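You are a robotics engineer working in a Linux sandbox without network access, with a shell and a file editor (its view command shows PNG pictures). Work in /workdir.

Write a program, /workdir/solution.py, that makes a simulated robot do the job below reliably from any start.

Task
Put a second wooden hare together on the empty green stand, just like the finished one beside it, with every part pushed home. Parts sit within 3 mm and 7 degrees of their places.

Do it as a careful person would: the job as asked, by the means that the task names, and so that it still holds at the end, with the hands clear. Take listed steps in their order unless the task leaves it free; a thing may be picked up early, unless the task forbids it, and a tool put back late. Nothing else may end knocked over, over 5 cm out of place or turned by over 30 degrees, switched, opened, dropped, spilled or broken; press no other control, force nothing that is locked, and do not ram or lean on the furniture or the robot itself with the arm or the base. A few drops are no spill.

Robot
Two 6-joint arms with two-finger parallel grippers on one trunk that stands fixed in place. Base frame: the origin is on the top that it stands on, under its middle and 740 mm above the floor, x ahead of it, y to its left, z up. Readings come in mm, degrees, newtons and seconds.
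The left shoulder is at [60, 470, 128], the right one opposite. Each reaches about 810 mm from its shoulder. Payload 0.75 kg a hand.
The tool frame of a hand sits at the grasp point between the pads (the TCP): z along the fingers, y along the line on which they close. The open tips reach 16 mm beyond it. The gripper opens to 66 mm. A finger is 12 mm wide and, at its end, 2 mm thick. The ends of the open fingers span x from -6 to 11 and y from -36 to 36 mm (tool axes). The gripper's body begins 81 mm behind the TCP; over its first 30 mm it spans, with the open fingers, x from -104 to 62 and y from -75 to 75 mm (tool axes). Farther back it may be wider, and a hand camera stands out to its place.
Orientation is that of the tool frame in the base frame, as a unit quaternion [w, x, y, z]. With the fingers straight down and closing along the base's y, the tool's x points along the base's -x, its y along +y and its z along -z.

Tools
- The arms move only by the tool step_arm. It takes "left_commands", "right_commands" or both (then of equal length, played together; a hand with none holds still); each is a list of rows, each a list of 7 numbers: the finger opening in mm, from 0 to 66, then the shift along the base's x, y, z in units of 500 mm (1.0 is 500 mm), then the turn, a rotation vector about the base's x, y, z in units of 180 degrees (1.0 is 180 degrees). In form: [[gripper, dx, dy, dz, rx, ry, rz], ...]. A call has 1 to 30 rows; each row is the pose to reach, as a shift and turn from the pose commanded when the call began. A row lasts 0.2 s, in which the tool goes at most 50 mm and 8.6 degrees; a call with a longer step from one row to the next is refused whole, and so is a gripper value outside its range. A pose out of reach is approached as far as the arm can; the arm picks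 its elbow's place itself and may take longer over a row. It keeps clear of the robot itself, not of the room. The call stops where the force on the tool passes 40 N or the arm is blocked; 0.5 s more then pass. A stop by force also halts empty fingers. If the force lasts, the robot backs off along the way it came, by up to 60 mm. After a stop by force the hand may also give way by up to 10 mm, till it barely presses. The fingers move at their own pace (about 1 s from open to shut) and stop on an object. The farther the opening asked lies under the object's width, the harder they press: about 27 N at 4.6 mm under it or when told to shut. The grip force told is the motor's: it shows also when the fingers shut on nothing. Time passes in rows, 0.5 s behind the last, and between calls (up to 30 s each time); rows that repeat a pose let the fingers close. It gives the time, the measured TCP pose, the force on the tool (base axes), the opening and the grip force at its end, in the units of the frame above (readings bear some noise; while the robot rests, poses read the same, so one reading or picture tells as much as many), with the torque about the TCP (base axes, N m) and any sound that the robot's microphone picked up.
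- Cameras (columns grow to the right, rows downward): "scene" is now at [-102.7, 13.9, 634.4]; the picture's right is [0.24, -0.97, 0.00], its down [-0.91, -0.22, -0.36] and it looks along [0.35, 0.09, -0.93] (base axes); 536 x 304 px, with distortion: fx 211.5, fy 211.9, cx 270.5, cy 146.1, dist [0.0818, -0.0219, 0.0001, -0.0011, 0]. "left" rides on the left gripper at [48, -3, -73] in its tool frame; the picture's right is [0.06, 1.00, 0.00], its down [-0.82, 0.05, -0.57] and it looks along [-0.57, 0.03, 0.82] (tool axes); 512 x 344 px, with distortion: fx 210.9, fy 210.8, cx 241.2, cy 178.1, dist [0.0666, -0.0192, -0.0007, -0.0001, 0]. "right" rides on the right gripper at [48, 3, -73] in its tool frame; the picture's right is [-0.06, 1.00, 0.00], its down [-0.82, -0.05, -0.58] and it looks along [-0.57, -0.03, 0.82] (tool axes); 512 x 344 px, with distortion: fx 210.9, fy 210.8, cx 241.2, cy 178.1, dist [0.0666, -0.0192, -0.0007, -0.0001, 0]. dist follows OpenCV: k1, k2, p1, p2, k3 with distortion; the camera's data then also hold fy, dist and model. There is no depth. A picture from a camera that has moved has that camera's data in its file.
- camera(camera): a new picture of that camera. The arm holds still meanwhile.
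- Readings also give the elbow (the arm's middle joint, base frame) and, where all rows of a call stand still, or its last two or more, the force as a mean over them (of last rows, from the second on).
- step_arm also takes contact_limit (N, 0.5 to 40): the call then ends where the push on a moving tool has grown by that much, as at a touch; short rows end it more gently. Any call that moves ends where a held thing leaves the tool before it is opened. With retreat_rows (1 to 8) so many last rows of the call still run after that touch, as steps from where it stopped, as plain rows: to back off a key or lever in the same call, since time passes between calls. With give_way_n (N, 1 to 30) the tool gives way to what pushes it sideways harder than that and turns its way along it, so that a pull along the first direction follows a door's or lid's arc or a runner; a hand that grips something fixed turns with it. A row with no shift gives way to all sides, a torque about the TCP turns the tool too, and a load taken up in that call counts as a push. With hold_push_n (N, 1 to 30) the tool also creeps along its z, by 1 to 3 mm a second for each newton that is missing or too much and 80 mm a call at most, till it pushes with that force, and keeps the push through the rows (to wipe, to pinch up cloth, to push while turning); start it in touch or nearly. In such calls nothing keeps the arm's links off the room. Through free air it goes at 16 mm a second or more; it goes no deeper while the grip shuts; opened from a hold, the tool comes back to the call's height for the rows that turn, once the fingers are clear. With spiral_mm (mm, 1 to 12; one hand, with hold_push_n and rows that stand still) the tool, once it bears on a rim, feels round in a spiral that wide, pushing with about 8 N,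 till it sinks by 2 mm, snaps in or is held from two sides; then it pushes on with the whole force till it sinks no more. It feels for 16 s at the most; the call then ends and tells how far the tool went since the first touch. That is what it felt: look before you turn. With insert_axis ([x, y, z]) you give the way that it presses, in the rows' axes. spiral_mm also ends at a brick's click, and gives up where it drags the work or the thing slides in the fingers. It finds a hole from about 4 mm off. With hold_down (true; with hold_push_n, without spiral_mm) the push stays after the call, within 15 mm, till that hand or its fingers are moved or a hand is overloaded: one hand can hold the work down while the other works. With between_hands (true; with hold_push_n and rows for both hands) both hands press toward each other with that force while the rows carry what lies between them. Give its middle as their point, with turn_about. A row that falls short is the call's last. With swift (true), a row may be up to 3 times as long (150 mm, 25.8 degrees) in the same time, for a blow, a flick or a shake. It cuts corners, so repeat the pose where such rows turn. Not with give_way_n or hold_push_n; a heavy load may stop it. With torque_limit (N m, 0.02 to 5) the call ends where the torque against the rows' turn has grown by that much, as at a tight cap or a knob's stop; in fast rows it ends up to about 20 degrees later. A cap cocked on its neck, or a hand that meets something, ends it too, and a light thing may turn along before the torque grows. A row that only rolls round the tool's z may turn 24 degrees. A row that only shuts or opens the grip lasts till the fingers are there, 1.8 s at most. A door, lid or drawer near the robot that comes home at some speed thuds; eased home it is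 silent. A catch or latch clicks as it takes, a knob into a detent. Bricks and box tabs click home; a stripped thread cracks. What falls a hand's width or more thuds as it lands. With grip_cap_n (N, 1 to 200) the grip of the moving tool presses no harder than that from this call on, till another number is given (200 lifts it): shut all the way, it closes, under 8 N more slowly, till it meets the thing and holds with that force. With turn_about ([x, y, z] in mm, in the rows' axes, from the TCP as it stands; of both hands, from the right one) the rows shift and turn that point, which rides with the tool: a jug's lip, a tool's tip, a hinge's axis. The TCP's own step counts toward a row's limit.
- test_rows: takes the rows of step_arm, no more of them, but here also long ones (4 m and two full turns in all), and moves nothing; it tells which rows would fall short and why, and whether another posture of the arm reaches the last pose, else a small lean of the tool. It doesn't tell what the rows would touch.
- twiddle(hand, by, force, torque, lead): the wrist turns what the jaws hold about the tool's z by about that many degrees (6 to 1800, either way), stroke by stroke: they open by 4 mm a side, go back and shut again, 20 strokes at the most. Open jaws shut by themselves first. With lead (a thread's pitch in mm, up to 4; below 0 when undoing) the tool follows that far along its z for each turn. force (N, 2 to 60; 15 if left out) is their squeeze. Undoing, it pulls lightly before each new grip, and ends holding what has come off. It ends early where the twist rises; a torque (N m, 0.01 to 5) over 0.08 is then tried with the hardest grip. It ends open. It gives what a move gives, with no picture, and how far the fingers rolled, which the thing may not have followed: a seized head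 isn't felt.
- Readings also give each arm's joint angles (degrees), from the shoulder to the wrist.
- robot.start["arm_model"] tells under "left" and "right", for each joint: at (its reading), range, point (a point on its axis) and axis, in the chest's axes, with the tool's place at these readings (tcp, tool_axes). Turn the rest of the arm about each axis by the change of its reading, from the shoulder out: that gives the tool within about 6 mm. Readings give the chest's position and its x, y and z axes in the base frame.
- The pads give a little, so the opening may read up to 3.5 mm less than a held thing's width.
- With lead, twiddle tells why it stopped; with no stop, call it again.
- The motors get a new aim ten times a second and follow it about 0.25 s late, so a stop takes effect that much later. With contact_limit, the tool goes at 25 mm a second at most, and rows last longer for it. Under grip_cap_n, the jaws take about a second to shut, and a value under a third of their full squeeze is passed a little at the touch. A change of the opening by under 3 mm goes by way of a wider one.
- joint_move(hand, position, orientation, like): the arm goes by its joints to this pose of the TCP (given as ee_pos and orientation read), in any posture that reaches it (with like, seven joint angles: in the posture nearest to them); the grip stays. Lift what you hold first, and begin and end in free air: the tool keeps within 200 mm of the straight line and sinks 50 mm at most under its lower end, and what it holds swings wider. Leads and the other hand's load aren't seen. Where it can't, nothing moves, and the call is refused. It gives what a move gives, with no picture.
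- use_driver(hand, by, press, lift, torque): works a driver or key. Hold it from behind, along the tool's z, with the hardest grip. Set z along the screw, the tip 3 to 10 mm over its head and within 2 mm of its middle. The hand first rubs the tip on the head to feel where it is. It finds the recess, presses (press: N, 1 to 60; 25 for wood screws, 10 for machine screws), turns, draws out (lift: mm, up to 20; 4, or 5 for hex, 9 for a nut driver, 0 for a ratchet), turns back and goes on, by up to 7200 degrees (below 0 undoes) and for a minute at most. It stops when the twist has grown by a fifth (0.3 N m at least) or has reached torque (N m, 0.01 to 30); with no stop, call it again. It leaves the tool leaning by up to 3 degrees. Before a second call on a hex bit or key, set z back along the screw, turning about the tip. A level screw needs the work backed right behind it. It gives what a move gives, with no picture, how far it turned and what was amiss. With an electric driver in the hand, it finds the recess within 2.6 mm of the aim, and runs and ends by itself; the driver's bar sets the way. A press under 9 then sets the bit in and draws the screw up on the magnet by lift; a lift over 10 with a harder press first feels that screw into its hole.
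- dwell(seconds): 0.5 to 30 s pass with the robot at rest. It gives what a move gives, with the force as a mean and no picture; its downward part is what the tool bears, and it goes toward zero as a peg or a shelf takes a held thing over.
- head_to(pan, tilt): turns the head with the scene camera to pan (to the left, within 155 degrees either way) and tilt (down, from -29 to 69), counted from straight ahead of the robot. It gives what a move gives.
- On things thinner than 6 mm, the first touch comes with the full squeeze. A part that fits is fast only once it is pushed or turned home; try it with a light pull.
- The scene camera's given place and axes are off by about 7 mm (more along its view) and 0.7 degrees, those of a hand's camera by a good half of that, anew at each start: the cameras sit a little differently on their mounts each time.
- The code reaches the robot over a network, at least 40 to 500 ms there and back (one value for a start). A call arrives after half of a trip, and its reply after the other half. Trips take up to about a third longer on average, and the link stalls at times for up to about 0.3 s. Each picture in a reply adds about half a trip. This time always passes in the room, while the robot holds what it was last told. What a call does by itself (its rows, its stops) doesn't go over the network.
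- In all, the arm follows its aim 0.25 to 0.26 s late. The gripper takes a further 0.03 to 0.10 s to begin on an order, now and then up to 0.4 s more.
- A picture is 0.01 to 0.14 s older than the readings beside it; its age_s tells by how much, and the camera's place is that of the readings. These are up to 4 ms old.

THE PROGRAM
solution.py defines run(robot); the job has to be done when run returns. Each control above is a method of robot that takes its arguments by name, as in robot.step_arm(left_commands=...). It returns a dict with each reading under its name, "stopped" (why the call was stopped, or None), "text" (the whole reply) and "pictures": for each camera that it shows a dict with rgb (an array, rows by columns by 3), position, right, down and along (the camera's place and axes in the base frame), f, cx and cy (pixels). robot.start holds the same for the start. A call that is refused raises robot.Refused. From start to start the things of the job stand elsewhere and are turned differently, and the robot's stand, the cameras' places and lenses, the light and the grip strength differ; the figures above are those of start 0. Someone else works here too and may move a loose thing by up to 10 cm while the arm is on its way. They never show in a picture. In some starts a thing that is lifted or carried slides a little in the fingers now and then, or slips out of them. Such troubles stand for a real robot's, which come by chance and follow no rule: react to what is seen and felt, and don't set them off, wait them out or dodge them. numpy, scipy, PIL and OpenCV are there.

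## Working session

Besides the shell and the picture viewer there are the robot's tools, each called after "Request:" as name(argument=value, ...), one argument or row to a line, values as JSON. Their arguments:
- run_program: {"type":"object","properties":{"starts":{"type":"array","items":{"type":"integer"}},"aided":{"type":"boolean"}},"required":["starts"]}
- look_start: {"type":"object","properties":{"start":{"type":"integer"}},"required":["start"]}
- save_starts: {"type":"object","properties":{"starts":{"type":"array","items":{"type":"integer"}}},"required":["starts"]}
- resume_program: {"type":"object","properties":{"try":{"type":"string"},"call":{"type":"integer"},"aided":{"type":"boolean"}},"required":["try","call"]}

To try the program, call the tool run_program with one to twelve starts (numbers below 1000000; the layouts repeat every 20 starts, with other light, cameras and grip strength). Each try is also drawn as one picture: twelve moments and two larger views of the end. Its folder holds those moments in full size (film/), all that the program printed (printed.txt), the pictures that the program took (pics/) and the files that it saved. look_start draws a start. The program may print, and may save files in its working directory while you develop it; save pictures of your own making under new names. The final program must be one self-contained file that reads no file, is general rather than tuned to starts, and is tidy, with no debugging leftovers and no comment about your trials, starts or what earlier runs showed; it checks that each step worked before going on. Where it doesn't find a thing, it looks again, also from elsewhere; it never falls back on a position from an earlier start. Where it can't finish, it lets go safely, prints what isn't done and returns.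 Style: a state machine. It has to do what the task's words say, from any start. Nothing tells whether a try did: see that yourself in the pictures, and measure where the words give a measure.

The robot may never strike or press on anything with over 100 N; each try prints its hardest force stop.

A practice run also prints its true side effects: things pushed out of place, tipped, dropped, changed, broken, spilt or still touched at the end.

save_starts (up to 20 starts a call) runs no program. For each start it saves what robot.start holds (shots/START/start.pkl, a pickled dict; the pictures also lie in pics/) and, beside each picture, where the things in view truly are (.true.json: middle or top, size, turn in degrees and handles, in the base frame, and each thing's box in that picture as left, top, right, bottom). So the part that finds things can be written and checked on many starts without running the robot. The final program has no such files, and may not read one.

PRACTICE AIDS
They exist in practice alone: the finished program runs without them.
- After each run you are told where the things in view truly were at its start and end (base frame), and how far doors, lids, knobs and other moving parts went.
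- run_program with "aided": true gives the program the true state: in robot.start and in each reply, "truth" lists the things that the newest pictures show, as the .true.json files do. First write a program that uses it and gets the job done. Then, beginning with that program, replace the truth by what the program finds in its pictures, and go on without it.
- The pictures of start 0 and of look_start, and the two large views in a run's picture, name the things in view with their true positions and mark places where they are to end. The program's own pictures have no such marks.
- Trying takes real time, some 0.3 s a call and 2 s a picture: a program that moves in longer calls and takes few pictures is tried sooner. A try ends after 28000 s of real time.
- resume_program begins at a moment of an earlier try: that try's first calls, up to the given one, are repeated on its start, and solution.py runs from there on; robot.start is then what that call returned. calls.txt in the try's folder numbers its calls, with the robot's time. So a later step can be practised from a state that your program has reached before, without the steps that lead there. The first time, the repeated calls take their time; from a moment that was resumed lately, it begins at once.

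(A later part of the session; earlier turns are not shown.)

```bash
cd /workdir; cat src/f_room.py src/g_planner.py
```

```text
# ---------------------------------------------------------------- the room

# The table, and the space behind and beside the robot, which the arms stay out of.
BOUNDS = Shape([(piece, OAK) for piece in (
    box(-900, 900, -1200, 1200, -50, 0), box(-900, -230, -1200, 1200, 0, 900),
    box(-900, 900, 620, 1200, 0, 150), box(-900, 900, -1200, -620, 0, 150))])
BOUNDS.skin = np.zeros((0, 3))
# Views of a point: elevation, distance beyond the one that is wished for, and squint.
LOOKOUTS = [(30, 0, 27), (45, 0, 27), (60, 10, 27), (30, 35, 27), (45, 40, 27), (60, 50, 27), (75, 40, 27), (60, 110, 27),
            (80, 120, 27), *product((20, 32), (20, 50, 80, 120), (12,)), (45, 80, 12), (45, 120, 12)]


@dataclass(eq=False)
class Part:
    kind: Kind
    pose: np.ndarray                # where it lies
    certainty: np.ndarray           # information matrix of that pose
    engaged: bool = False           # whether it sits in a slot or on a peg
    in_hand: np.ndarray = None      # while it is held: its pose in the hand's frame,
    width: float = 0.0              # the opening of the fingers,
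    twists: np.ndarray = 0.0        # and for the egg, the votes for each twist of its peg

    @property
    def middle(self):
        return carry(self.pose, self.kind.shape.middle)


class Room:
    """What is known to stand where, and the ways that keep clear of it."""

    def __init__(self, arms):
        self.arms = arms
        self.stand = self.board = self.model = None
        self.loose, self.unknown = [], []
        self.fitted, self.hare = [], STAND

    def set_fitted(self, fitted):
        self.fitted, self.hare = fitted, assembly(fitted)

    def free_seats(self, kind):
        return [number for number in range(len(kind.seats)) if (kind, number) not in self.fitted]

    def missing(self):
        """The kinds of which a part is needed but not yet found."""
        return [kind for kind in KINDS if sum(part.kind is kind for part in self.loose) < len(self.free_seats(kind))]

    def floor(self):
        return [(BOUNDS, np.eye(4))] + [(BOARD, self.board)] * (self.board is not None)

    def things(self, without=None):
        standing = [(self.hare, self.stand), (FINISHED_HARE, self.model)]
        standing += [(part.kind.shape, part.pose) for part in self.loose if part is not without and part.in_hand is None]
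        return [thing for thing in standing if thing[1] is not None]

    def other(self, arm):
        return self.arms[self.arms[0] is arm]

    def fixtures(self):
        return [(TRUNK, np.eye(4))] + [(ARM_BASE, shift(*arm.shoulder[:2])) for arm in self.arms]

    def obstacles(self, without=None):
        unknown = [(UNKNOWN_PART, shift(*spot[:2])) for spot in self.unknown]
        return self.floor() + self.things(without) + self.fixtures() + unknown

    def support(self, points):
        """Height of the table, the board or the stand under each point."""
        def over(shape, pose):
            return (np.abs(carry(inverse(pose), points)[..., :2]) < shape.high[:2]).all(-1)

        return np.maximum(over(BOARD, self.board) * BOARD_TOP, over(STAND, self.stand) * STAND_TOP)

    def laid(self, shape, pose):
        """A pose raised or lowered till the shape touches what is under it."""
        points = carry(pose, shape.skin)
        return shift(z=(self.support(points) - points[:, 2]).max()) @ pose

    def route(self, arm, goal, margin):
        """Postures that lead to the goal clear of everything, or None."""
        def raised(joints, height):
            hand = arm.hand_at(joints)
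            inward = unit(np.r_[(arm.shoulder - hand[:3, 3])[:2], 0])
            for pull in range(0, 200, 20):
                lifted = arm.joints_for(shift(*(height * Z + pull * inward)) @ hand)
                if lifted[2] > 30:
                    lifted[5] = joints[5] if abs(lifted[5] - joints[5]) > 90 else lifted[5]
                    return lifted.clip(JOINT_RANGE[:, 0] + 3, JOINT_RANGE[:, 1] - 3)
            return joints

        def clear(a, b):
            sweep = np.abs(b - a) @ [9, 8, 7, 4, 4, 2]
            for share in np.random.default_rng(0).permutation(np.linspace(0, 1, int(sweep / 20) + 2)):
                shapes = arm.shapes(a + (b - a) * share, opening)
                need = min(margin, *(gap + norm(difference(shapes[0][1], hand)[:3]) / 8 for hand, gap in ends))
                if clearance(shapes, obstacles, need) < need:
                    return False
            return True

        opening = max(arm.opening, arm.grip)
        obstacles = self.obstacles() + self.other(arm).shapes()
        ends = [(arm.hand_at(joints), clearance(arm.shapes(joints, opening), obstacles) - 2) for joints in (arm.joints, goal)]
        if ends[1][1] < -4:
            return None
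        if clear(arm.joints, goal):
            return [goal]
        heights = (0, 40, 80, 130, 190, 250)
        ups = {h: raised(arm.joints, h) if h else arm.joints for h in heights}
        downs = {h: raised(goal, h) if h else goal for h in heights}
        can_rise = lru_cache(None)(lambda h: not h or clear(arm.joints, ups[h]))
        can_sink = lru_cache(None)(lambda h: not h or clear(downs[h], goal))
        for up, down in sorted(product(heights, heights), key=sum)[1:]:
            if can_rise(up) and can_sink(down) and clear(ups[up], downs[down]):
                return [ups[up]] * (up > 0) + [downs[down]] * (down > 0) + [goal]
        chance = np.random.default_rng(0)
        for _ in range(100):
            via = arm.joints + (goal - arm.joints) * chance.random(6) + chance.normal([0, -12, -12, 0, 0, 0], 12)
            if arm.slack(via) > 3 and clear(arm.joints, via) and clear(via, goal):
                return [via, goal]
        return None

    def go(self, arm, goal, *margins):
        """Brings an arm to a posture, keeping the first of these margins that it can."""
        routes = (self.route(arm, goal, margin) for margin in margins if arm.slack(goal) > 0)
        route = next(filter(None, routes), None)
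        if route is None:
            raise Blocked("no clear way")
        arm.follow(route, settle=2)
        if norm(difference(arm.hand, arm.hand_at(goal))[:3]) > 25:
            raise Blocked("the arm fell short")

    def park(self, arm):
        if np.abs(arm.joints - arm.rest).max() > 4:
            self.go(arm, arm.rest, 30, 18, 10, 4)

    def park_both(self):
        """Parks the arms, first the one that has a wide way out."""
        for arm in sorted(self.arms, key=lambda arm: (self.route(arm, arm.rest, 30) is None, -arm.hand[2, 3])):
            self.park(arm)

    def travel(self, arm, hand, margin=18.0):
        """Parks the other arm and brings this one to a pose of the hand."""
        self.park(self.other(arm))
        self.go(arm, arm.joints_for(hand), margin, 0.6 * margin)

    def hidden(self, point, eye, others):
        """Whether one of these things stands between an eye and a point."""
        for shape, pose in others:
            back = inverse(pose)
            if any(ray_depth(piece, carry(back, eye), carry(back, [point]))[0] < 0.9 for piece in shape.pieces):
                return True
        return False

    def lookouts(self, arms, point, eyes, others, distance, elevation, busy=()):
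        """Arms and postures for a close look at a point: first those that add most to the views from these eyes."""
        options, obstacles = [], self.obstacles() + list(busy)
        for arm, azimuth, (slope, extra, squint) in product(arms, range(0, 360, 20), LOOKOUTS):
            hand = arm.viewpoint(point, azimuth, slope, distance + extra, squint)
            joints, eye = arm.joints_for(hand), carry(hand, inverse(arm.camera_to_hand)[:3, 3])
            if arm.slack(joints) > 5:
                apart = [angle_between(eye - point, earlier - point) for earlier in eyes]
                apart = min([70] + apart + [180 - angle for angle in apart])
                cost = extra / 30 + abs(slope - elevation) / 25 - apart / 12 + np.abs(joints - arm.joints).max() / 120
                options.append((cost, arm, joints, eye))
        for _, arm, joints, eye in sorted(options, key=itemgetter(0)):
            if not self.hidden(point, eye, others) and clearance(arm.shapes(joints, MAX_OPENING), obstacles, 18) >= 18:
                yield arm, joints
# ---------------------------------------------------------------- choosing grasps

APPROACH = 45.0
HOVER = 20.0
DETOUR = 8.0


def cheapest(options, bound, cost, limit=np.inf):
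    """The least cost under limit and its option, given a quick lower bound of the cost."""
    best = np.inf, None
    for least, option in sorted(((bound(*option), option) for option in options), key=itemgetter(0)):
        if least >= min(limit, best[0]):
            break
        price = cost(*option)
        if price < min(limit, best[0]):
            best = price, option
    return best


class Planner:
    """Works out how to take up one part and where to bring it: to a seat, or to a spot for a new grip."""

    def __init__(self, room, part, spots, setbacks):
        self.room, self.part, self.kind, self.setbacks = room, part, part.kind, setbacks
        self.obstacles = room.obstacles(part)
        self.holds = list(product(room.arms, self.kind.grasps))
        self.targets = [(number, spin) for number in room.free_seats(self.kind) for spin in spins(self.kind.turns)]
        self.stopovers = [(room.laid(self.kind.shape, shift(*spot) @ spin @ resting(self.kind.shape, up)), cost)
                          for up, cost in self.kind.rests if np.isfinite(cost) for spot in spots for spin in spins(12)]
        for name in ("taking", "seat_bound", "seating", "onward_bound", "onward"):
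            setattr(self, name, lru_cache(None)(getattr(self, name)))

    def awkwardness(self, arm, hand, *more):
        """The cost of having the hand at these poses, which lie close together; inf where it cannot be."""
        if hand[2, 2] > -0.4:
            return np.inf
        postures = [arm.joints_for(pose) for pose in (hand, *more)]
        slack = min(arm.slack(joints) for joints in postures)
        if slack < 3 or np.ptp(postures, axis=0).max() > 90:
            return np.inf
        misses = [difference(hand, tried) / [30, 30, 30, 20, 20, 20] for which, tried in self.setbacks if which is arm]
        return max(0, 1 - slack / 20) * 2 + sum(8 * np.exp(-miss @ miss) for miss in misses)

    def tightness(self, arm, hand, opening, obstacles):
        """The cost of coming to a pose along the fingers, between these things."""
        as_read = hand @ inverse(arm.tool(arm.joints_for(hand)) @ TOOL_TO_HAND)
        floor, gap = clearance(hand_shapes(hand, opening), obstacles[:2], 2), 8.0
        for back in (0, 15, APPROACH):
            shapes = arm.shapes(arm.joints_for(hand @ shift(z=-back)), opening)[:4]
            gap = min(gap, clearance(shapes[:1], obstacles[2:], 8), clearance(shapes[1:], obstacles, 14) - 6,
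                      clearance(shapes, [(TRUNK, as_read)], 8))
        return np.inf if min(gap, floor) < -2 else (1 - gap / 8) ** 2 * 4 + max(0, 1 - floor) * 4

    def handling(self, arm, grasp, pose):
        """The cost and the finger opening for taking the part from a pose, or for leaving it there."""
        hand = pose @ grasp.hand
        cost = self.awkwardness(arm, hand, hand @ shift(z=-APPROACH), shift(z=30) @ hand)
        best = np.inf, 0
        for spare, extra in ((18, 0), (11, 0.6), (7, 1.5)) if np.isfinite(cost) else ():
            if best[0] > extra:
                opening = min(grasp.width + spare, MAX_OPENING)
                best = min(best, (self.tightness(arm, hand, opening, self.obstacles) + extra, opening))
        return cost + best[0], best[1]

    def taking(self, arm, grasp):
        return self.handling(arm, grasp, self.part.pose)

    def seated(self, number, spin):
        return self.room.stand @ self.kind.seats[number] @ spin

    def fitting(self, arm, grasp, pose):
        """The cost of bringing the part into this seated pose."""
        hand = pose @ grasp.hand
        hover = pose @ shift(*-(self.kind.travel + HOVER) * self.kind.way) @ grasp.hand
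        cost = self.awkwardness(arm, hand, hover, hand @ shift(z=-APPROACH))
        if np.isinf(cost):
            return cost
        hare = [(self.room.hare, self.room.stand)]
        shut, opened = hand_shapes(hand, grasp.width), hand_shapes(hand, grasp.width + 5)
        gap = min(clearance([shut[0], opened[0]], hare, 2), clearance(opened[1:], hare, 8) - 5)
        others = [thing for thing in self.obstacles if thing[0] is not self.room.hare]
        cost += max(0, 65 - arm.joints_for(hand)[2]) / 10
        return cost + self.tightness(arm, hand, grasp.width + 5, others) + (np.inf if gap < -1 else max(0, 1 - gap) * 3)

    def seat_bound(self, arm, grasp):
        return min(self.awkwardness(arm, self.seated(*target) @ grasp.hand) for target in self.targets)

    def seating(self, arm, grasp):
        """The cost of the best seat for this grasp, and that seat's number and spin."""
        return cheapest(self.targets, lambda *target: self.awkwardness(arm, self.seated(*target) @ grasp.hand),
                        lambda *target: self.fitting(arm, grasp, self.seated(*target)))

    def direct_bound(self, arm, grasp, pose):
        seat = self.seat_bound(arm, grasp)
        return seat if np.isinf(seat) else seat + grasp.cost + self.awkwardness(arm, pose @ grasp.hand)

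    def direct(self, pose):
        """The cost of the best way from a pose straight to a seat, and its arm and grasp."""
        def cost(arm, grasp):
            seat = self.seating(arm, grasp)[0]
            return seat if np.isinf(seat) else seat + grasp.cost + self.handling(arm, grasp, pose)[0]

        return cheapest(self.holds, lambda arm, grasp: self.direct_bound(arm, grasp, pose), cost)

    def unfinished(self, stop):
        """The cost of a stopover that will take yet another one."""
        return 40 + angle_between(self.stopovers[stop][0][:3, 2], Z) / 10

    def onward_bound(self, stop):
        return min(self.unfinished(stop), *(self.direct_bound(*hold, self.stopovers[stop][0]) for hold in self.holds))

    def onward(self, stop):
        return min(self.unfinished(stop), self.direct(self.stopovers[stop][0])[0])

    def detour(self, holds, limit):
        """The cost of the best way over a stopover for holds (arm, grasp, cost so far), and the hold and the stop."""
        def bound(arm, grasp, spent, stop):
            pose, risk = self.stopovers[stop]
            cost = spent + DETOUR + risk + self.awkwardness(arm, pose @ grasp.hand)
            return cost + self.onward_bound(stop) if cost < limit else np.inf

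        def cost(arm, grasp, spent, stop):
            pose, risk = self.stopovers[stop]
            cost = spent + DETOUR + risk + self.handling(arm, grasp, pose)[0]
            return cost + self.onward(stop) if cost < limit else np.inf

        return cheapest([(*hold, stop) for hold in holds for stop in range(len(self.stopovers))], bound, cost, limit)

    def first_grip(self):
        """The arm, the grasp and the opening with which to take up the part, or None."""
        cost, hold = self.direct(self.part.pose)
        if cost > DETOUR + 2:
            holds = [(arm, grasp, grasp.cost / 2 + self.taking(arm, grasp)[0]) for arm, grasp in self.holds]
            holds = sorted((hold for hold in holds if np.isfinite(hold[2])), key=itemgetter(2))
            hold = self.detour(holds[:40], cost)[1] or hold
        return hold and (*hold[:2], self.taking(*hold[:2])[1])

    def destination(self, arm, planned, may_fit):
        """For the part as it sits in this hand: a seat's number and spin, or else a pose to set it down in."""
        grasp = Grasp(inverse(self.part.in_hand), self.part.width, 0)
        if norm(difference(grasp.hand, planned.hand) / [4, 4, 4, 8, 8, 8]) < 1:
            grasp = planned
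        cost, target = self.seating(arm, grasp) if may_fit else (np.inf, None)
        choice = self.detour([(arm, grasp, 0)], cost)[1] if cost > DETOUR + 4 else None
        return (None, self.stopovers[choice[-1]][0]) if choice else (target, None)
```

```bash
cd /workdir; cat src/h_finder.py
```

```text
# ---------------------------------------------------------------- finding things

ON_TABLE = (20, 20, 1, 0.3, 0.3, 20)
NEARBY = (4, 4, 3, 0.6, 0.6, 2.5)
IN_FINGERS = (1.2, 0.6, 1.2, 1.5, 3, 1.5)
# Scores of a fit: for a thing that is known to be there, for one that may not be, and for one that leaves no doubt.
FAINT, SEEN, PLAIN = 0.14, 0.22, 0.4
TWISTS = np.arange(-45, 45, 0.5)
PART_PAINTS = sorted({kind.paint for kind in KINDS})
FIELD = np.stack(np.meshgrid(np.arange(-100, 560, 4.0), np.arange(-480, 481, 4.0), [0.0], indexing="ij"), -1)[:, :, 0]
# Views of the stand for the right arm, mirrored for the left: shift of the aim, azimuth, elevation, distance.
SURVEY = (((0, 0), 60, 65, 270), ((0, 0), 10, 60, 230), ((20, -130), 0, 75, 290), ((0, -120), 90, 65, 280),
          ((0, 0), 90, 88, 240), ((0, 0), 130, 50, 250), ((40, -40), 185, 65, 260), ((30, -130), 180, 80, 280))


class Finder:
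    """Takes the pictures and keeps the room's knowledge up to date."""

    def __init__(self, robot, room):
        self.robot, self.room = robot, room
        self.head_error, self.head_tint = np.eye(4), BOARD_TINT
        self.clutter = 0

    def overview(self, pan=0):
        """A picture from the head, with both arms out of the way."""
        self.room.park_both()
        self.robot.head_to(pan=pan, tilt=68)
        picture = Picture(self.robot.camera(camera="scene")["pictures"]["scene"], self.head_tint)
        picture.pose = self.head_error @ picture.pose
        picture.bystanders = [shape for arm in self.room.arms for shape in arm.shapes()] + self.room.fixtures()
        return picture

    def look_at(self, point, earlier=(), others=(), distance=190, elevation=45):
        """A list with a close picture of a point, from a side that adds to the earlier ones; empty if there is no way."""
        room, eyes = self.room, [picture.pose[:3, 3] for picture in earlier]
        for arm, joints in islice(room.lookouts(room.arms, point, eyes, others, distance, elevation), 5):
            try:
                arm.grip = MAX_OPENING
                room.park(room.other(arm))
                room.go(arm, joints, 20)
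                return [arm.look()]
            except Blocked:
                continue
        return []

    def look_round(self, point, count, others=(), distance=190, elevation=45):
        pictures = []
        for _ in range(count):
            pictures += self.look_at(point, pictures, others, distance, elevation)
        return pictures

    # ---- the stand, the finished hare and the board

    def find_stands(self, picture):
        """Finds the empty stand and the finished hare roughly. Returns whether it did."""
        count, labels, stats, centres = cv2.connectedComponentsWithStats(np.uint8(picture.paints[GREEN] > 127))
        places = [picture.on_level(centres[k], STAND_TOP) for k in range(1, count) if stats[k, cv2.CC_STAT_AREA] > 60]
        places = [place for place in places if norm(place) < 800]
        found = []
        for shape, reach in ((STAND, 20), (FINISHED_HARE, 60)):
            poses = [shift(*place[:2]) @ spin for place in places for spin in spins(24)]
            poses = shortlist([picture], shape, poses, grid(reach, 4), 4, band=6)
            best = poses and best_fit([picture], shape, poses, stiffness((9, 9, 6, 0.7, 0.7, 9)), reaches=(3, 2, 1.5))
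            if not best or best.score < FAINT:
                return False
            found.append(levelled(best.pose))
            places = [place for place in places if norm((place - found[0][:3, 3])[:2]) > 70]
        stand, self.room.model = found
        # From this far off the empty stand looks much the same from either end; it faces as the finished one does.
        self.room.stand = max((stand @ spin for spin in spins(2)), key=lambda pose: pose[:3, 0] @ self.room.model[:3, 0])
        self.room.board = self.room.stand @ shift(5)
        return True

    def calibrate(self):
        """Looks at the stand from many sides with each hand. Returns the pictures, or None if it saw too little."""
        room, sightings, pictures = self.room, [], []
        first_guess = room.stand
        for arm in room.arms:
            arm.find_fingers([arm.look()])
            own = []
            for (dx, dy), azimuth, elevation, distance in SURVEY:
                target = room.stand[:3, 3] + [dx, dy * arm.sign, 10]
                try:
                    room.travel(arm, arm.viewpoint(target, azimuth * arm.sign, elevation, distance), 35)
                except Blocked:
                    continue
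                picture, others = arm.look(), [(FINISHED_HARE, room.model)]
                own.append(picture)
                if len(own) == 1:
                    arm.gauge()
                pose = slide([picture], STAND, room.stand, grid(60, 4), others, 7)[1]
                found = fit([picture], STAND, pose, stiffness((15, 15, 15, 4, 4, 4)), others, (10, 7, 5, 3, 2, 1.5, 1.5))
                if found.score > 0.35 and found.count > 80:
                    weight = np.linalg.cholesky(loosened(found.information / 2, [0.3] * 3 + [0.15] * 3)).T
                    sightings.append((arm, picture.joints, inverse(picture.pose) @ found.pose, weight))
                    room.stand = calibrate(room.arms, sightings, first_guess)
            if sum(sighting[0] is arm for sighting in sightings) < 4:
                return None
            arm.find_fingers(own)
            room.stand = calibrate(room.arms, sightings, first_guess)
            arm.tint = board_tint([arm.place(picture) for picture in own], room.stand @ shift(5))
            pictures += own
        for picture in pictures:
            picture.arm.place(picture).balance(picture.arm.tint)
        correction = room.stand @ inverse(first_guess)
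        room.model = correction @ room.model
        room.board = self.measure(pictures, BOARD, correction @ room.board)
        pictures.insert(0, self.calibrate_head())
        room.model = self.measure(pictures, FINISHED_HARE, room.model)
        return pictures

    def calibrate_head(self):
        """Corrects the head camera's pose and tint by the stand and the board. Returns its picture."""
        picture, things = self.overview(), joined([(BOARD, self.room.board), (STAND, self.room.stand)])
        pose = slide([picture], things, np.eye(4), grid(40, 3), band=6)[1]
        error = inverse(fit([picture], things, pose, stiffness((9, 9, 9, 0.8, 0.8, 1)), reaches=(4, 3, 2, 1.5, 1.5)).pose)
        picture.pose, self.head_error = error @ picture.pose, error @ self.head_error
        self.head_tint = board_tint([picture], self.room.board)
        picture.balance(self.head_tint)
        return picture

    def measure(self, pictures, shape, pose, reach=24):
        """The pose of one of the big things that stand level on the table."""
        others = [thing for thing in self.room.things() if thing[0] is not shape]
        pose = slide(pictures, shape, pose, grid(reach, 3), others, 4)[1]
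        return levelled(fit(pictures, shape, pose, stiffness(ON_TABLE), others, (8, 5, 3, 2, 1.5)).pose)

    # ---- loose parts

    def take_stock(self):
        """Forgets the parts that are no longer where they were, and follows the stand. Returns the overview."""
        room, picture = self.room, self.overview()
        room.stand = levelled(room.stand)
        room.loose = [part for part in room.loose
                      if vote([picture], [part.kind.paint], part.middle + grid(7, 2)[None], []).max() > 0.2]
        pose = slide([picture], room.hare, room.stand, grid(120, 4), band=6)[1]
        if norm(difference(pose, room.stand)[:3]) > 12:
            room.stand = shortlist([picture], room.hare, [pose @ spin for spin in spins(36)], grid(12, 3), 1, band=6)[0]
            room.stand = self.measure([picture] + self.look_round(room.stand[:3, 3], 2, distance=260), room.hare, room.stand)
        if not room.missing():
            self.clutter = maximum_filter(self.blobs([picture]), (1, 5, 5)).clip(0)
        return picture

    def blobs(self, pictures):
        """For each paint of the parts, how much it stands out at each point of the field."""
        room = self.room
        ground, known = FIELD + room.support(FIELD)[..., None] * Z, room.things() + [(BOARD, room.board)]
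        votes = np.max([vote(pictures, PART_PAINTS, ground + height * Z, known) for height in (6, 20)], 0)
        return gaussian_filter(votes, (0, 1.3, 1.3)) - gaussian_filter(votes, (0, 12, 12))

    def spots(self, pictures, clutter):
        """Places that show the paint of a missing part, the likeliest first: strength, point and kinds."""
        room, spots, blobs = self.room, [], self.blobs(pictures) - clutter
        for layer, row, column in np.argwhere((blobs == maximum_filter(blobs, (1, 9, 9))) & (blobs > 0.1)):
            point, kinds = FIELD[row, column], [kind for kind in room.missing() if kind.paint == PART_PAINTS[layer]]
            if kinds and all(norm((point - arm.shoulder)[:2]) > ARM_BASE.high[0] + 15 for arm in room.arms):
                spots.append((blobs[layer, row, column], point + (room.support(point) + 12) * Z, kinds))
        for slot in RACK_SLOTS if EAR in room.missing() else ():
            point = carry(room.board @ slot, EAR.shape.middle)
            if all(norm(part.middle - point) > 10 for part in room.loose):
                spots.append((0.12 + 2 * vote(pictures, [EAR.paint], point + grid(3, 1.5)[None], []).max(), point, [EAR]))
        return sorted(spots, key=itemgetter(0), reverse=True)

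    def search(self, pictures, patience, clutter=0):
        """Inspects the likeliest spots till all parts are known, or till too many spots have held none."""
        room, tried = self.room, []
        while room.missing() and patience:
            spots = [(strength, point, kinds) for strength, point, kinds in self.spots(pictures, clutter)
                     if not any(paint == kinds[0].paint and norm(point - earlier) < 20 for paint, earlier in tried)]
            if not spots:
                break
            room.unknown = [point for strength, point, _ in spots if strength > 0.3]
            _, point, kinds = spots[0]
            tried.append((kinds[0].paint, point))
            patience -= not self.inspect(point, kinds)
        room.unknown = []

    def sweep(self):
        """Hand pictures that together cover the table round the board."""
        points = [carry(self.room.board, [x, y, 0]) for y, x in product((-300, -100, 100, 300), (-120, 120))]
        return [picture for point in points for picture in self.look_at(point, distance=280, elevation=70)]

    def inspect(self, point, kinds):
        """Looks at a spot from two sides and notes the part that lies there. Returns whether there is one."""
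        room = self.room
        others = room.things() + room.fixtures()
        pictures = self.look_round(point, 2, others)
        for picture in pictures:
            picture.paints = picture.paints * (1 - cover(picture, room.things()))
        if not pictures:
            return False
        options = [(self.identify(pictures, kind, point), kind) for kind in kinds]
        found, kind = max(options, key=lambda option: evidence(option[0]))
        for other in kinds if FAINT < found.score < PLAIN and len(pictures) > 1 else ():
            propped = self.identify_propped(pictures, other, point)
            if propped.score > 0.3 and evidence(propped) > evidence(found) + 10:
                found, kind = propped, other
        if found.score < SEEN or found.count < 40:
            return False
        room.loose.append(self.squared(Part(kind, found.pose, loosened(found.information, (2.5, 2.5, 2, 0.7, 0.7, 0.7)))))
        return True

    def identify(self, pictures, kind, point):
        """The best fit of a kind of part near a point, among all the ways in which it can lie."""
        room, shape = self.room, kind.shape
        beyond = np.abs(carry(inverse(room.board), point)[:2]) - BOARD.high[:2]
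        outward = room.board[:3, beyond.argmax()] * np.sign(carry(inverse(room.board), point)[beyond.argmax()])
        attitudes = [spin @ resting(shape, up) for up, _ in kind.rests for spin in spins(18)]
        if abs(beyond.max()) < 50:
            attitudes += [turn(np.cross(Z, outward), lean) @ pose for lean in (10, 22) for pose in attitudes[:18]]
        poses = [shift(*point[:2]) @ attitude for attitude in attitudes]
        for reach, step, keep in ((32, 4, 30), (4.5, 1.5, 8)):
            poses = shortlist(pictures, shape, [room.laid(shape, pose) for pose in poses], grid(reach, step), keep, band=1 + step / 2)
        if kind is EAR:
            poses += [slide(pictures, shape, room.board @ slot, grid(6, 1.5))[1] for slot in RACK_SLOTS
                      if norm(carry(room.board @ slot, shape.middle) - point) < 30]
        return self.refine(pictures, shape, poses, stiffness((6, 6, 2, 8, 8, 12)))

    def identify_propped(self, pictures, kind, point):
        """The best fit of a kind of part near a point, in any attitude in which something may prop it up."""
        shape = kind.shape
        place = shift(*triangulate(pictures, kind.paint, point, 0.7 * shape.radius))
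        poses = [place @ frame(attitude, -attitude @ shape.middle) for attitude in Rotation.random(700, 0).as_matrix()]
        poses = shortlist(pictures, shape, poses, cloud(14, 4.5), 16, band=4)
        poses = [nudge(pose, np.r_[0, 0, 0, lean], shape.middle) for pose in poses for lean in cloud(12, 12)]
        found = self.refine(pictures, shape, shortlist(pictures, shape, poses, cloud(5, 2), 10), stiffness((6, 6, 6, 12, 12, 12)))
        gap = clearance([(shape, found.pose)], self.room.floor() + self.room.things())
        return found if -6 < gap < 5 else found._replace(score=0)

    def refine(self, pictures, shape, poses, prior):
        """The best fit near one of these poses, or turned from there about the shape's own axis."""
        others = self.room.things() + [(BOARD, self.room.board)]
        found = best_fit(pictures, shape, poses, prior, others, (5, 3, 2, 1.5))
        found = best_fit(pictures, shape, [found.pose @ spin for spin in spins(12)], prior, others, (5, 3, 2, 1.5))
        return fit(pictures, shape, found.pose, prior, others, (2.5, 1.5, 1.5))

    def squared(self, part):
        """The feet and the collar are alike on both faces, and an ear in the rack is turned just as the rack is."""
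        if part.kind in (FEET, COLLAR) and part.pose[2, 2] < 0:
            part.pose = nudge(part.pose, np.r_[0, 0, 0, 180 * part.pose[:3, 0]], part.kind.shape.middle)
        for slot in RACK_SLOTS if part.kind is EAR else ():
            error = difference(self.room.board @ slot, part.pose, EAR.shape.middle)
            if norm(error[:3]) < 8 and angle_between(part.pose[:3, 2], Z) < 20:
                part.pose = nudge(part.pose, error * [0, 0, 0, 1, 1, 1], EAR.shape.middle)
                part.certainty = part.certainty + stiffness((99, 99, 99, 0.5, 0.5, 0.5))
                part.engaged = True
        return part

    def see_loose(self, arm, part):
        """Refines a loose part's pose from where the hand is. Returns the score of the fit."""
        picture, shape = arm.look(), part.kind.shape
        others = self.room.things(part) + [(BOARD, self.room.board)]
        found = best_fit([picture], shape, [part.pose, slide([picture], shape, part.pose, grid(7, 1), others)[1]],
                         part.certainty, others)
        part.pose, part.certainty = found.pose, loosened(found.information, (0.7, 0.7, 0.7, 0.3, 0.3, 0.3))
        self.squared(part)
        return found.score

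    def free_spots(self, picture, part):
        """Flat places with room round them, where a part can be set down."""
        room, spots = self.room, []
        things = room.things(part) + room.fixtures()
        holders = carry(room.board, [piece.middle for piece in BOARD.pieces[1:]])
        for x, y in product((-135, -45, 45, 135), range(-220, 221, 40)):
            spot = carry(room.board, [x, y, 0])
            firm = abs(x) < BOARD.high[0] or vote([picture], [OAK], spot + grid(40, 8)[None], []).min() > 0.1
            gap = min(clearance([(UNKNOWN_PART, shift(*spot))], things, 60), norm(holders - spot).min() - 50)
            if firm and gap > 10:
                spots.append((abs(spot[1]) / 4 - gap, spot))
        return [spot for _, spot in sorted(spots, key=itemgetter(0))[:6]]

    # ---- the held part and the hare

    def post_watcher(self, arm, point, hands, earlier):
        """Brings the other camera to see a point from a new side, clear of this arm at these poses. Returns its arm."""
        room = self.room
        busy = [shape for hand in hands for shape in arm.shapes(arm.joints_for(hand), arm.opening + 16)]
        others = room.things() + room.fixtures() + arm.shapes(arm.joints_for(hands[0]))[:4]
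        eyes = [arm.camera_at(arm.joints)[:3, 3], *earlier]
        for watcher, joints in islice(room.lookouts([room.other(arm)], point, eyes, others, 165, 27, busy), 4):
            try:
                watcher.grip = MAX_OPENING
                room.go(watcher, joints, 20)
                return watcher
            except Blocked:
                continue
        return None

    def watch(self, arm, watcher):
        """Pictures from the hand that watches, if there is one, and from the hand at work."""
        pictures = [hand.look() for hand in (arm, watcher) if hand][::-1]
        if watcher:
            pictures[0].bystanders = arm.shapes()[:4]
        return self.agree(pictures, arm.shapes()[4:])

    def find_hare(self, picture, others):
        """The pose in which a picture shows the unfinished hare, or None."""
        room = self.room
        others = [*others, *(thing for thing in room.things() if thing[0] is not room.hare)]
        found = fit([picture], room.hare, room.stand, stiffness(NEARBY), others)
        if found.score < PLAIN:
            planes = grid(16, 1.6), grid(12, 1.5) @ picture.pose[:3, :3].T
            poses = [slide([picture], room.hare, room.stand, offsets, others)[1] for offsets in planes]
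            poses += shortlist([picture], room.hare, [room.stand @ turn(Z, angle) for angle in (-21, -14, -7, 7, 14, 21)],
                               planes[0], 1, others)
            found = best_fit([picture], room.hare, [found.pose, *poses], stiffness(NEARBY), others)
        return found.pose if found.score > FAINT and found.count > 40 else None

    def agree(self, pictures, others=()):
        """Takes the hare's pose from the last picture, and corrects the poses of the other pictures by it."""
        room, kept = self.room, pictures[-1:]
        for picture in pictures[::-1]:
            pose = self.find_hare(picture, others)
            if pose is not None and picture is pictures[-1]:
                room.stand = pose
            elif pose is not None:
                picture.pose = room.stand @ inverse(pose) @ picture.pose
                kept.insert(0, picture)
        return kept

    def view_hare(self, point, count, distance, without=None):
        """Pictures of a point of the hare from several sides."""
        room = self.room
        others = [(assembly([entry for entry in room.fitted if entry != without]), room.stand)] if without else []
        return self.agree(self.look_round(point, count, others + room.things()[1:] + room.fixtures(), distance, 30))

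    def firmness(self, part, hand):
        """Information matrix of a held part's pose. The egg's twist is left to the sight of its peg."""
        untwisted = stiffness((99, 99, 99, 99, 99, 0.1), hand @ part.in_hand)
        return stiffness(IN_FINGERS, hand) + untwisted * (part.kind is EGG)

    def see_held(self, pictures, part):
        """Measures how a part sits in the fingers of the hand that took the last picture, also after it has slid."""
        hand, shape = pictures[-1].arm.hand, part.kind.shape
        others, prior = self.room.things() + [(BOARD, self.room.board)], self.firmness(part, hand)
        expected = hand @ part.in_hand

        def merit(option):
            change = difference(option.pose, expected, shape.middle)
            return evidence(option) - 8 - norm(change[:3]) / 2 - norm(change[3:]) / 5 if option.score > 0.3 else -np.inf

        found = fit(pictures, shape, expected, prior, others)
        if found.score < PLAIN:
            offsets = grid(14, 1.5)[:, [0, 2, 1]] @ hand[:3, :3].T
            poses = (nudge(expected, np.r_[0, 0, 0, angle * hand[:3, 1]], shape.middle) for angle in range(-48, 49, 6))
            moved = max((fit(pictures, shape, pose, prior, others) for pose in shortlist(pictures, shape, poses, offsets, 3, others, 1.2)),
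                        key=merit)
            found = moved if merit(moved) > evidence(found) else found
        if part.kind in (BODY, HEAD):
            backward = fit(pictures, shape, found.pose @ turn(Z, 180), prior, others)
            found = backward if evidence(backward) > evidence(found) + 10 else found
        part.pose = found.pose if found.score > FAINT else expected
        if part.kind is EGG:
            self.see_peg(pictures, part, others)
        part.in_hand = inverse(hand) @ part.pose

    def see_peg(self, pictures, egg, others):
        """Finds how the egg's square peg is turned, which its round shell does not show."""
        tip = carry(egg.pose, EGG.joint)
        if tip[2] < self.room.support(tip) + 1:
            return
        found = best_fit(pictures, EGG_PEG, [egg.pose @ turn(Z, angle) for angle in range(-45, 45, 15)],
                         stiffness((0.3, 0.3, 0.3, 0.3, 0.3, 15), egg.pose), others + [(EGG_SHELL, egg.pose)], (3, 2, 2, 1.5, 1.5))
        apart = (TWISTS - heading(inverse(egg.pose) @ found.pose) + 45) % 90 - 45
        votes = 0.75 * egg.twists + (0.01 + found.score * found.count) * np.exp(-0.5 * (apart / 4) ** 2)
        egg.pose, egg.twists = egg.pose @ turn(Z, TWISTS[votes.argmax()]), np.roll(votes, len(votes) // 2 - votes.argmax())

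    def see_seat(self, arm, watcher, number):
        """Measures the held part and its seat together. Returns the seat's pose."""
        room, part, pictures = self.room, arm.load, self.watch(arm, watcher)
        self.see_held(pictures, part)
        host, others = HOSTS.get(part.kind), room.things()[1:]
        if host:
            others.append((assembly([entry for entry in room.fitted if entry[0] is not host]), room.stand))
        shape, place = (host.shape, host.seats[0]) if host else (room.hare, np.eye(4))
        guesses = [(shape, room.stand @ place, stiffness((1, 1, 1, 0.5, 0.5, 3 if host else 0.5))),
                   (part.kind.shape, part.pose, self.firmness(part, arm.hand))]
        base, held = fit_together(pictures, guesses, others, (3, 2, 1.5))
        if min(base.score, held.score) < FAINT:
            raise Blocked(f"lost sight of the {part.kind.name} or its seat")
        part.pose, part.in_hand = held.pose, inverse(arm.hand) @ held.pose
        return base.pose @ inverse(place) @ part.kind.seats[number]

    def judge(self, pictures, kind, number):
        """Measures one part of the hare against the rest. Returns its fit, and how far it stands out of its seat."""
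        room, seat = self.room, kind.seats[number]
        rest = assembly([entry for entry in room.fitted if entry != (kind, number)])
        prior = stiffness(np.r_[0.8 + 3 * np.abs(kind.way), 3, 3, 4], room.stand @ seat)
        results = []
        for out in range(0, int(kind.travel) + 5, 4):
            guesses = [(rest, room.stand, stiffness(NEARBY)), (kind.shape, room.stand @ seat @ shift(*-out * kind.way), prior)]
            stand, found = fit_together(pictures, guesses, room.things()[1:])
            results.append((found, -(inverse(stand.pose @ seat) @ found.pose)[:3, 3] @ kind.way))
            if found.score > PLAIN:
                break
        return max(results, key=lambda result: evidence(result[0]))
```

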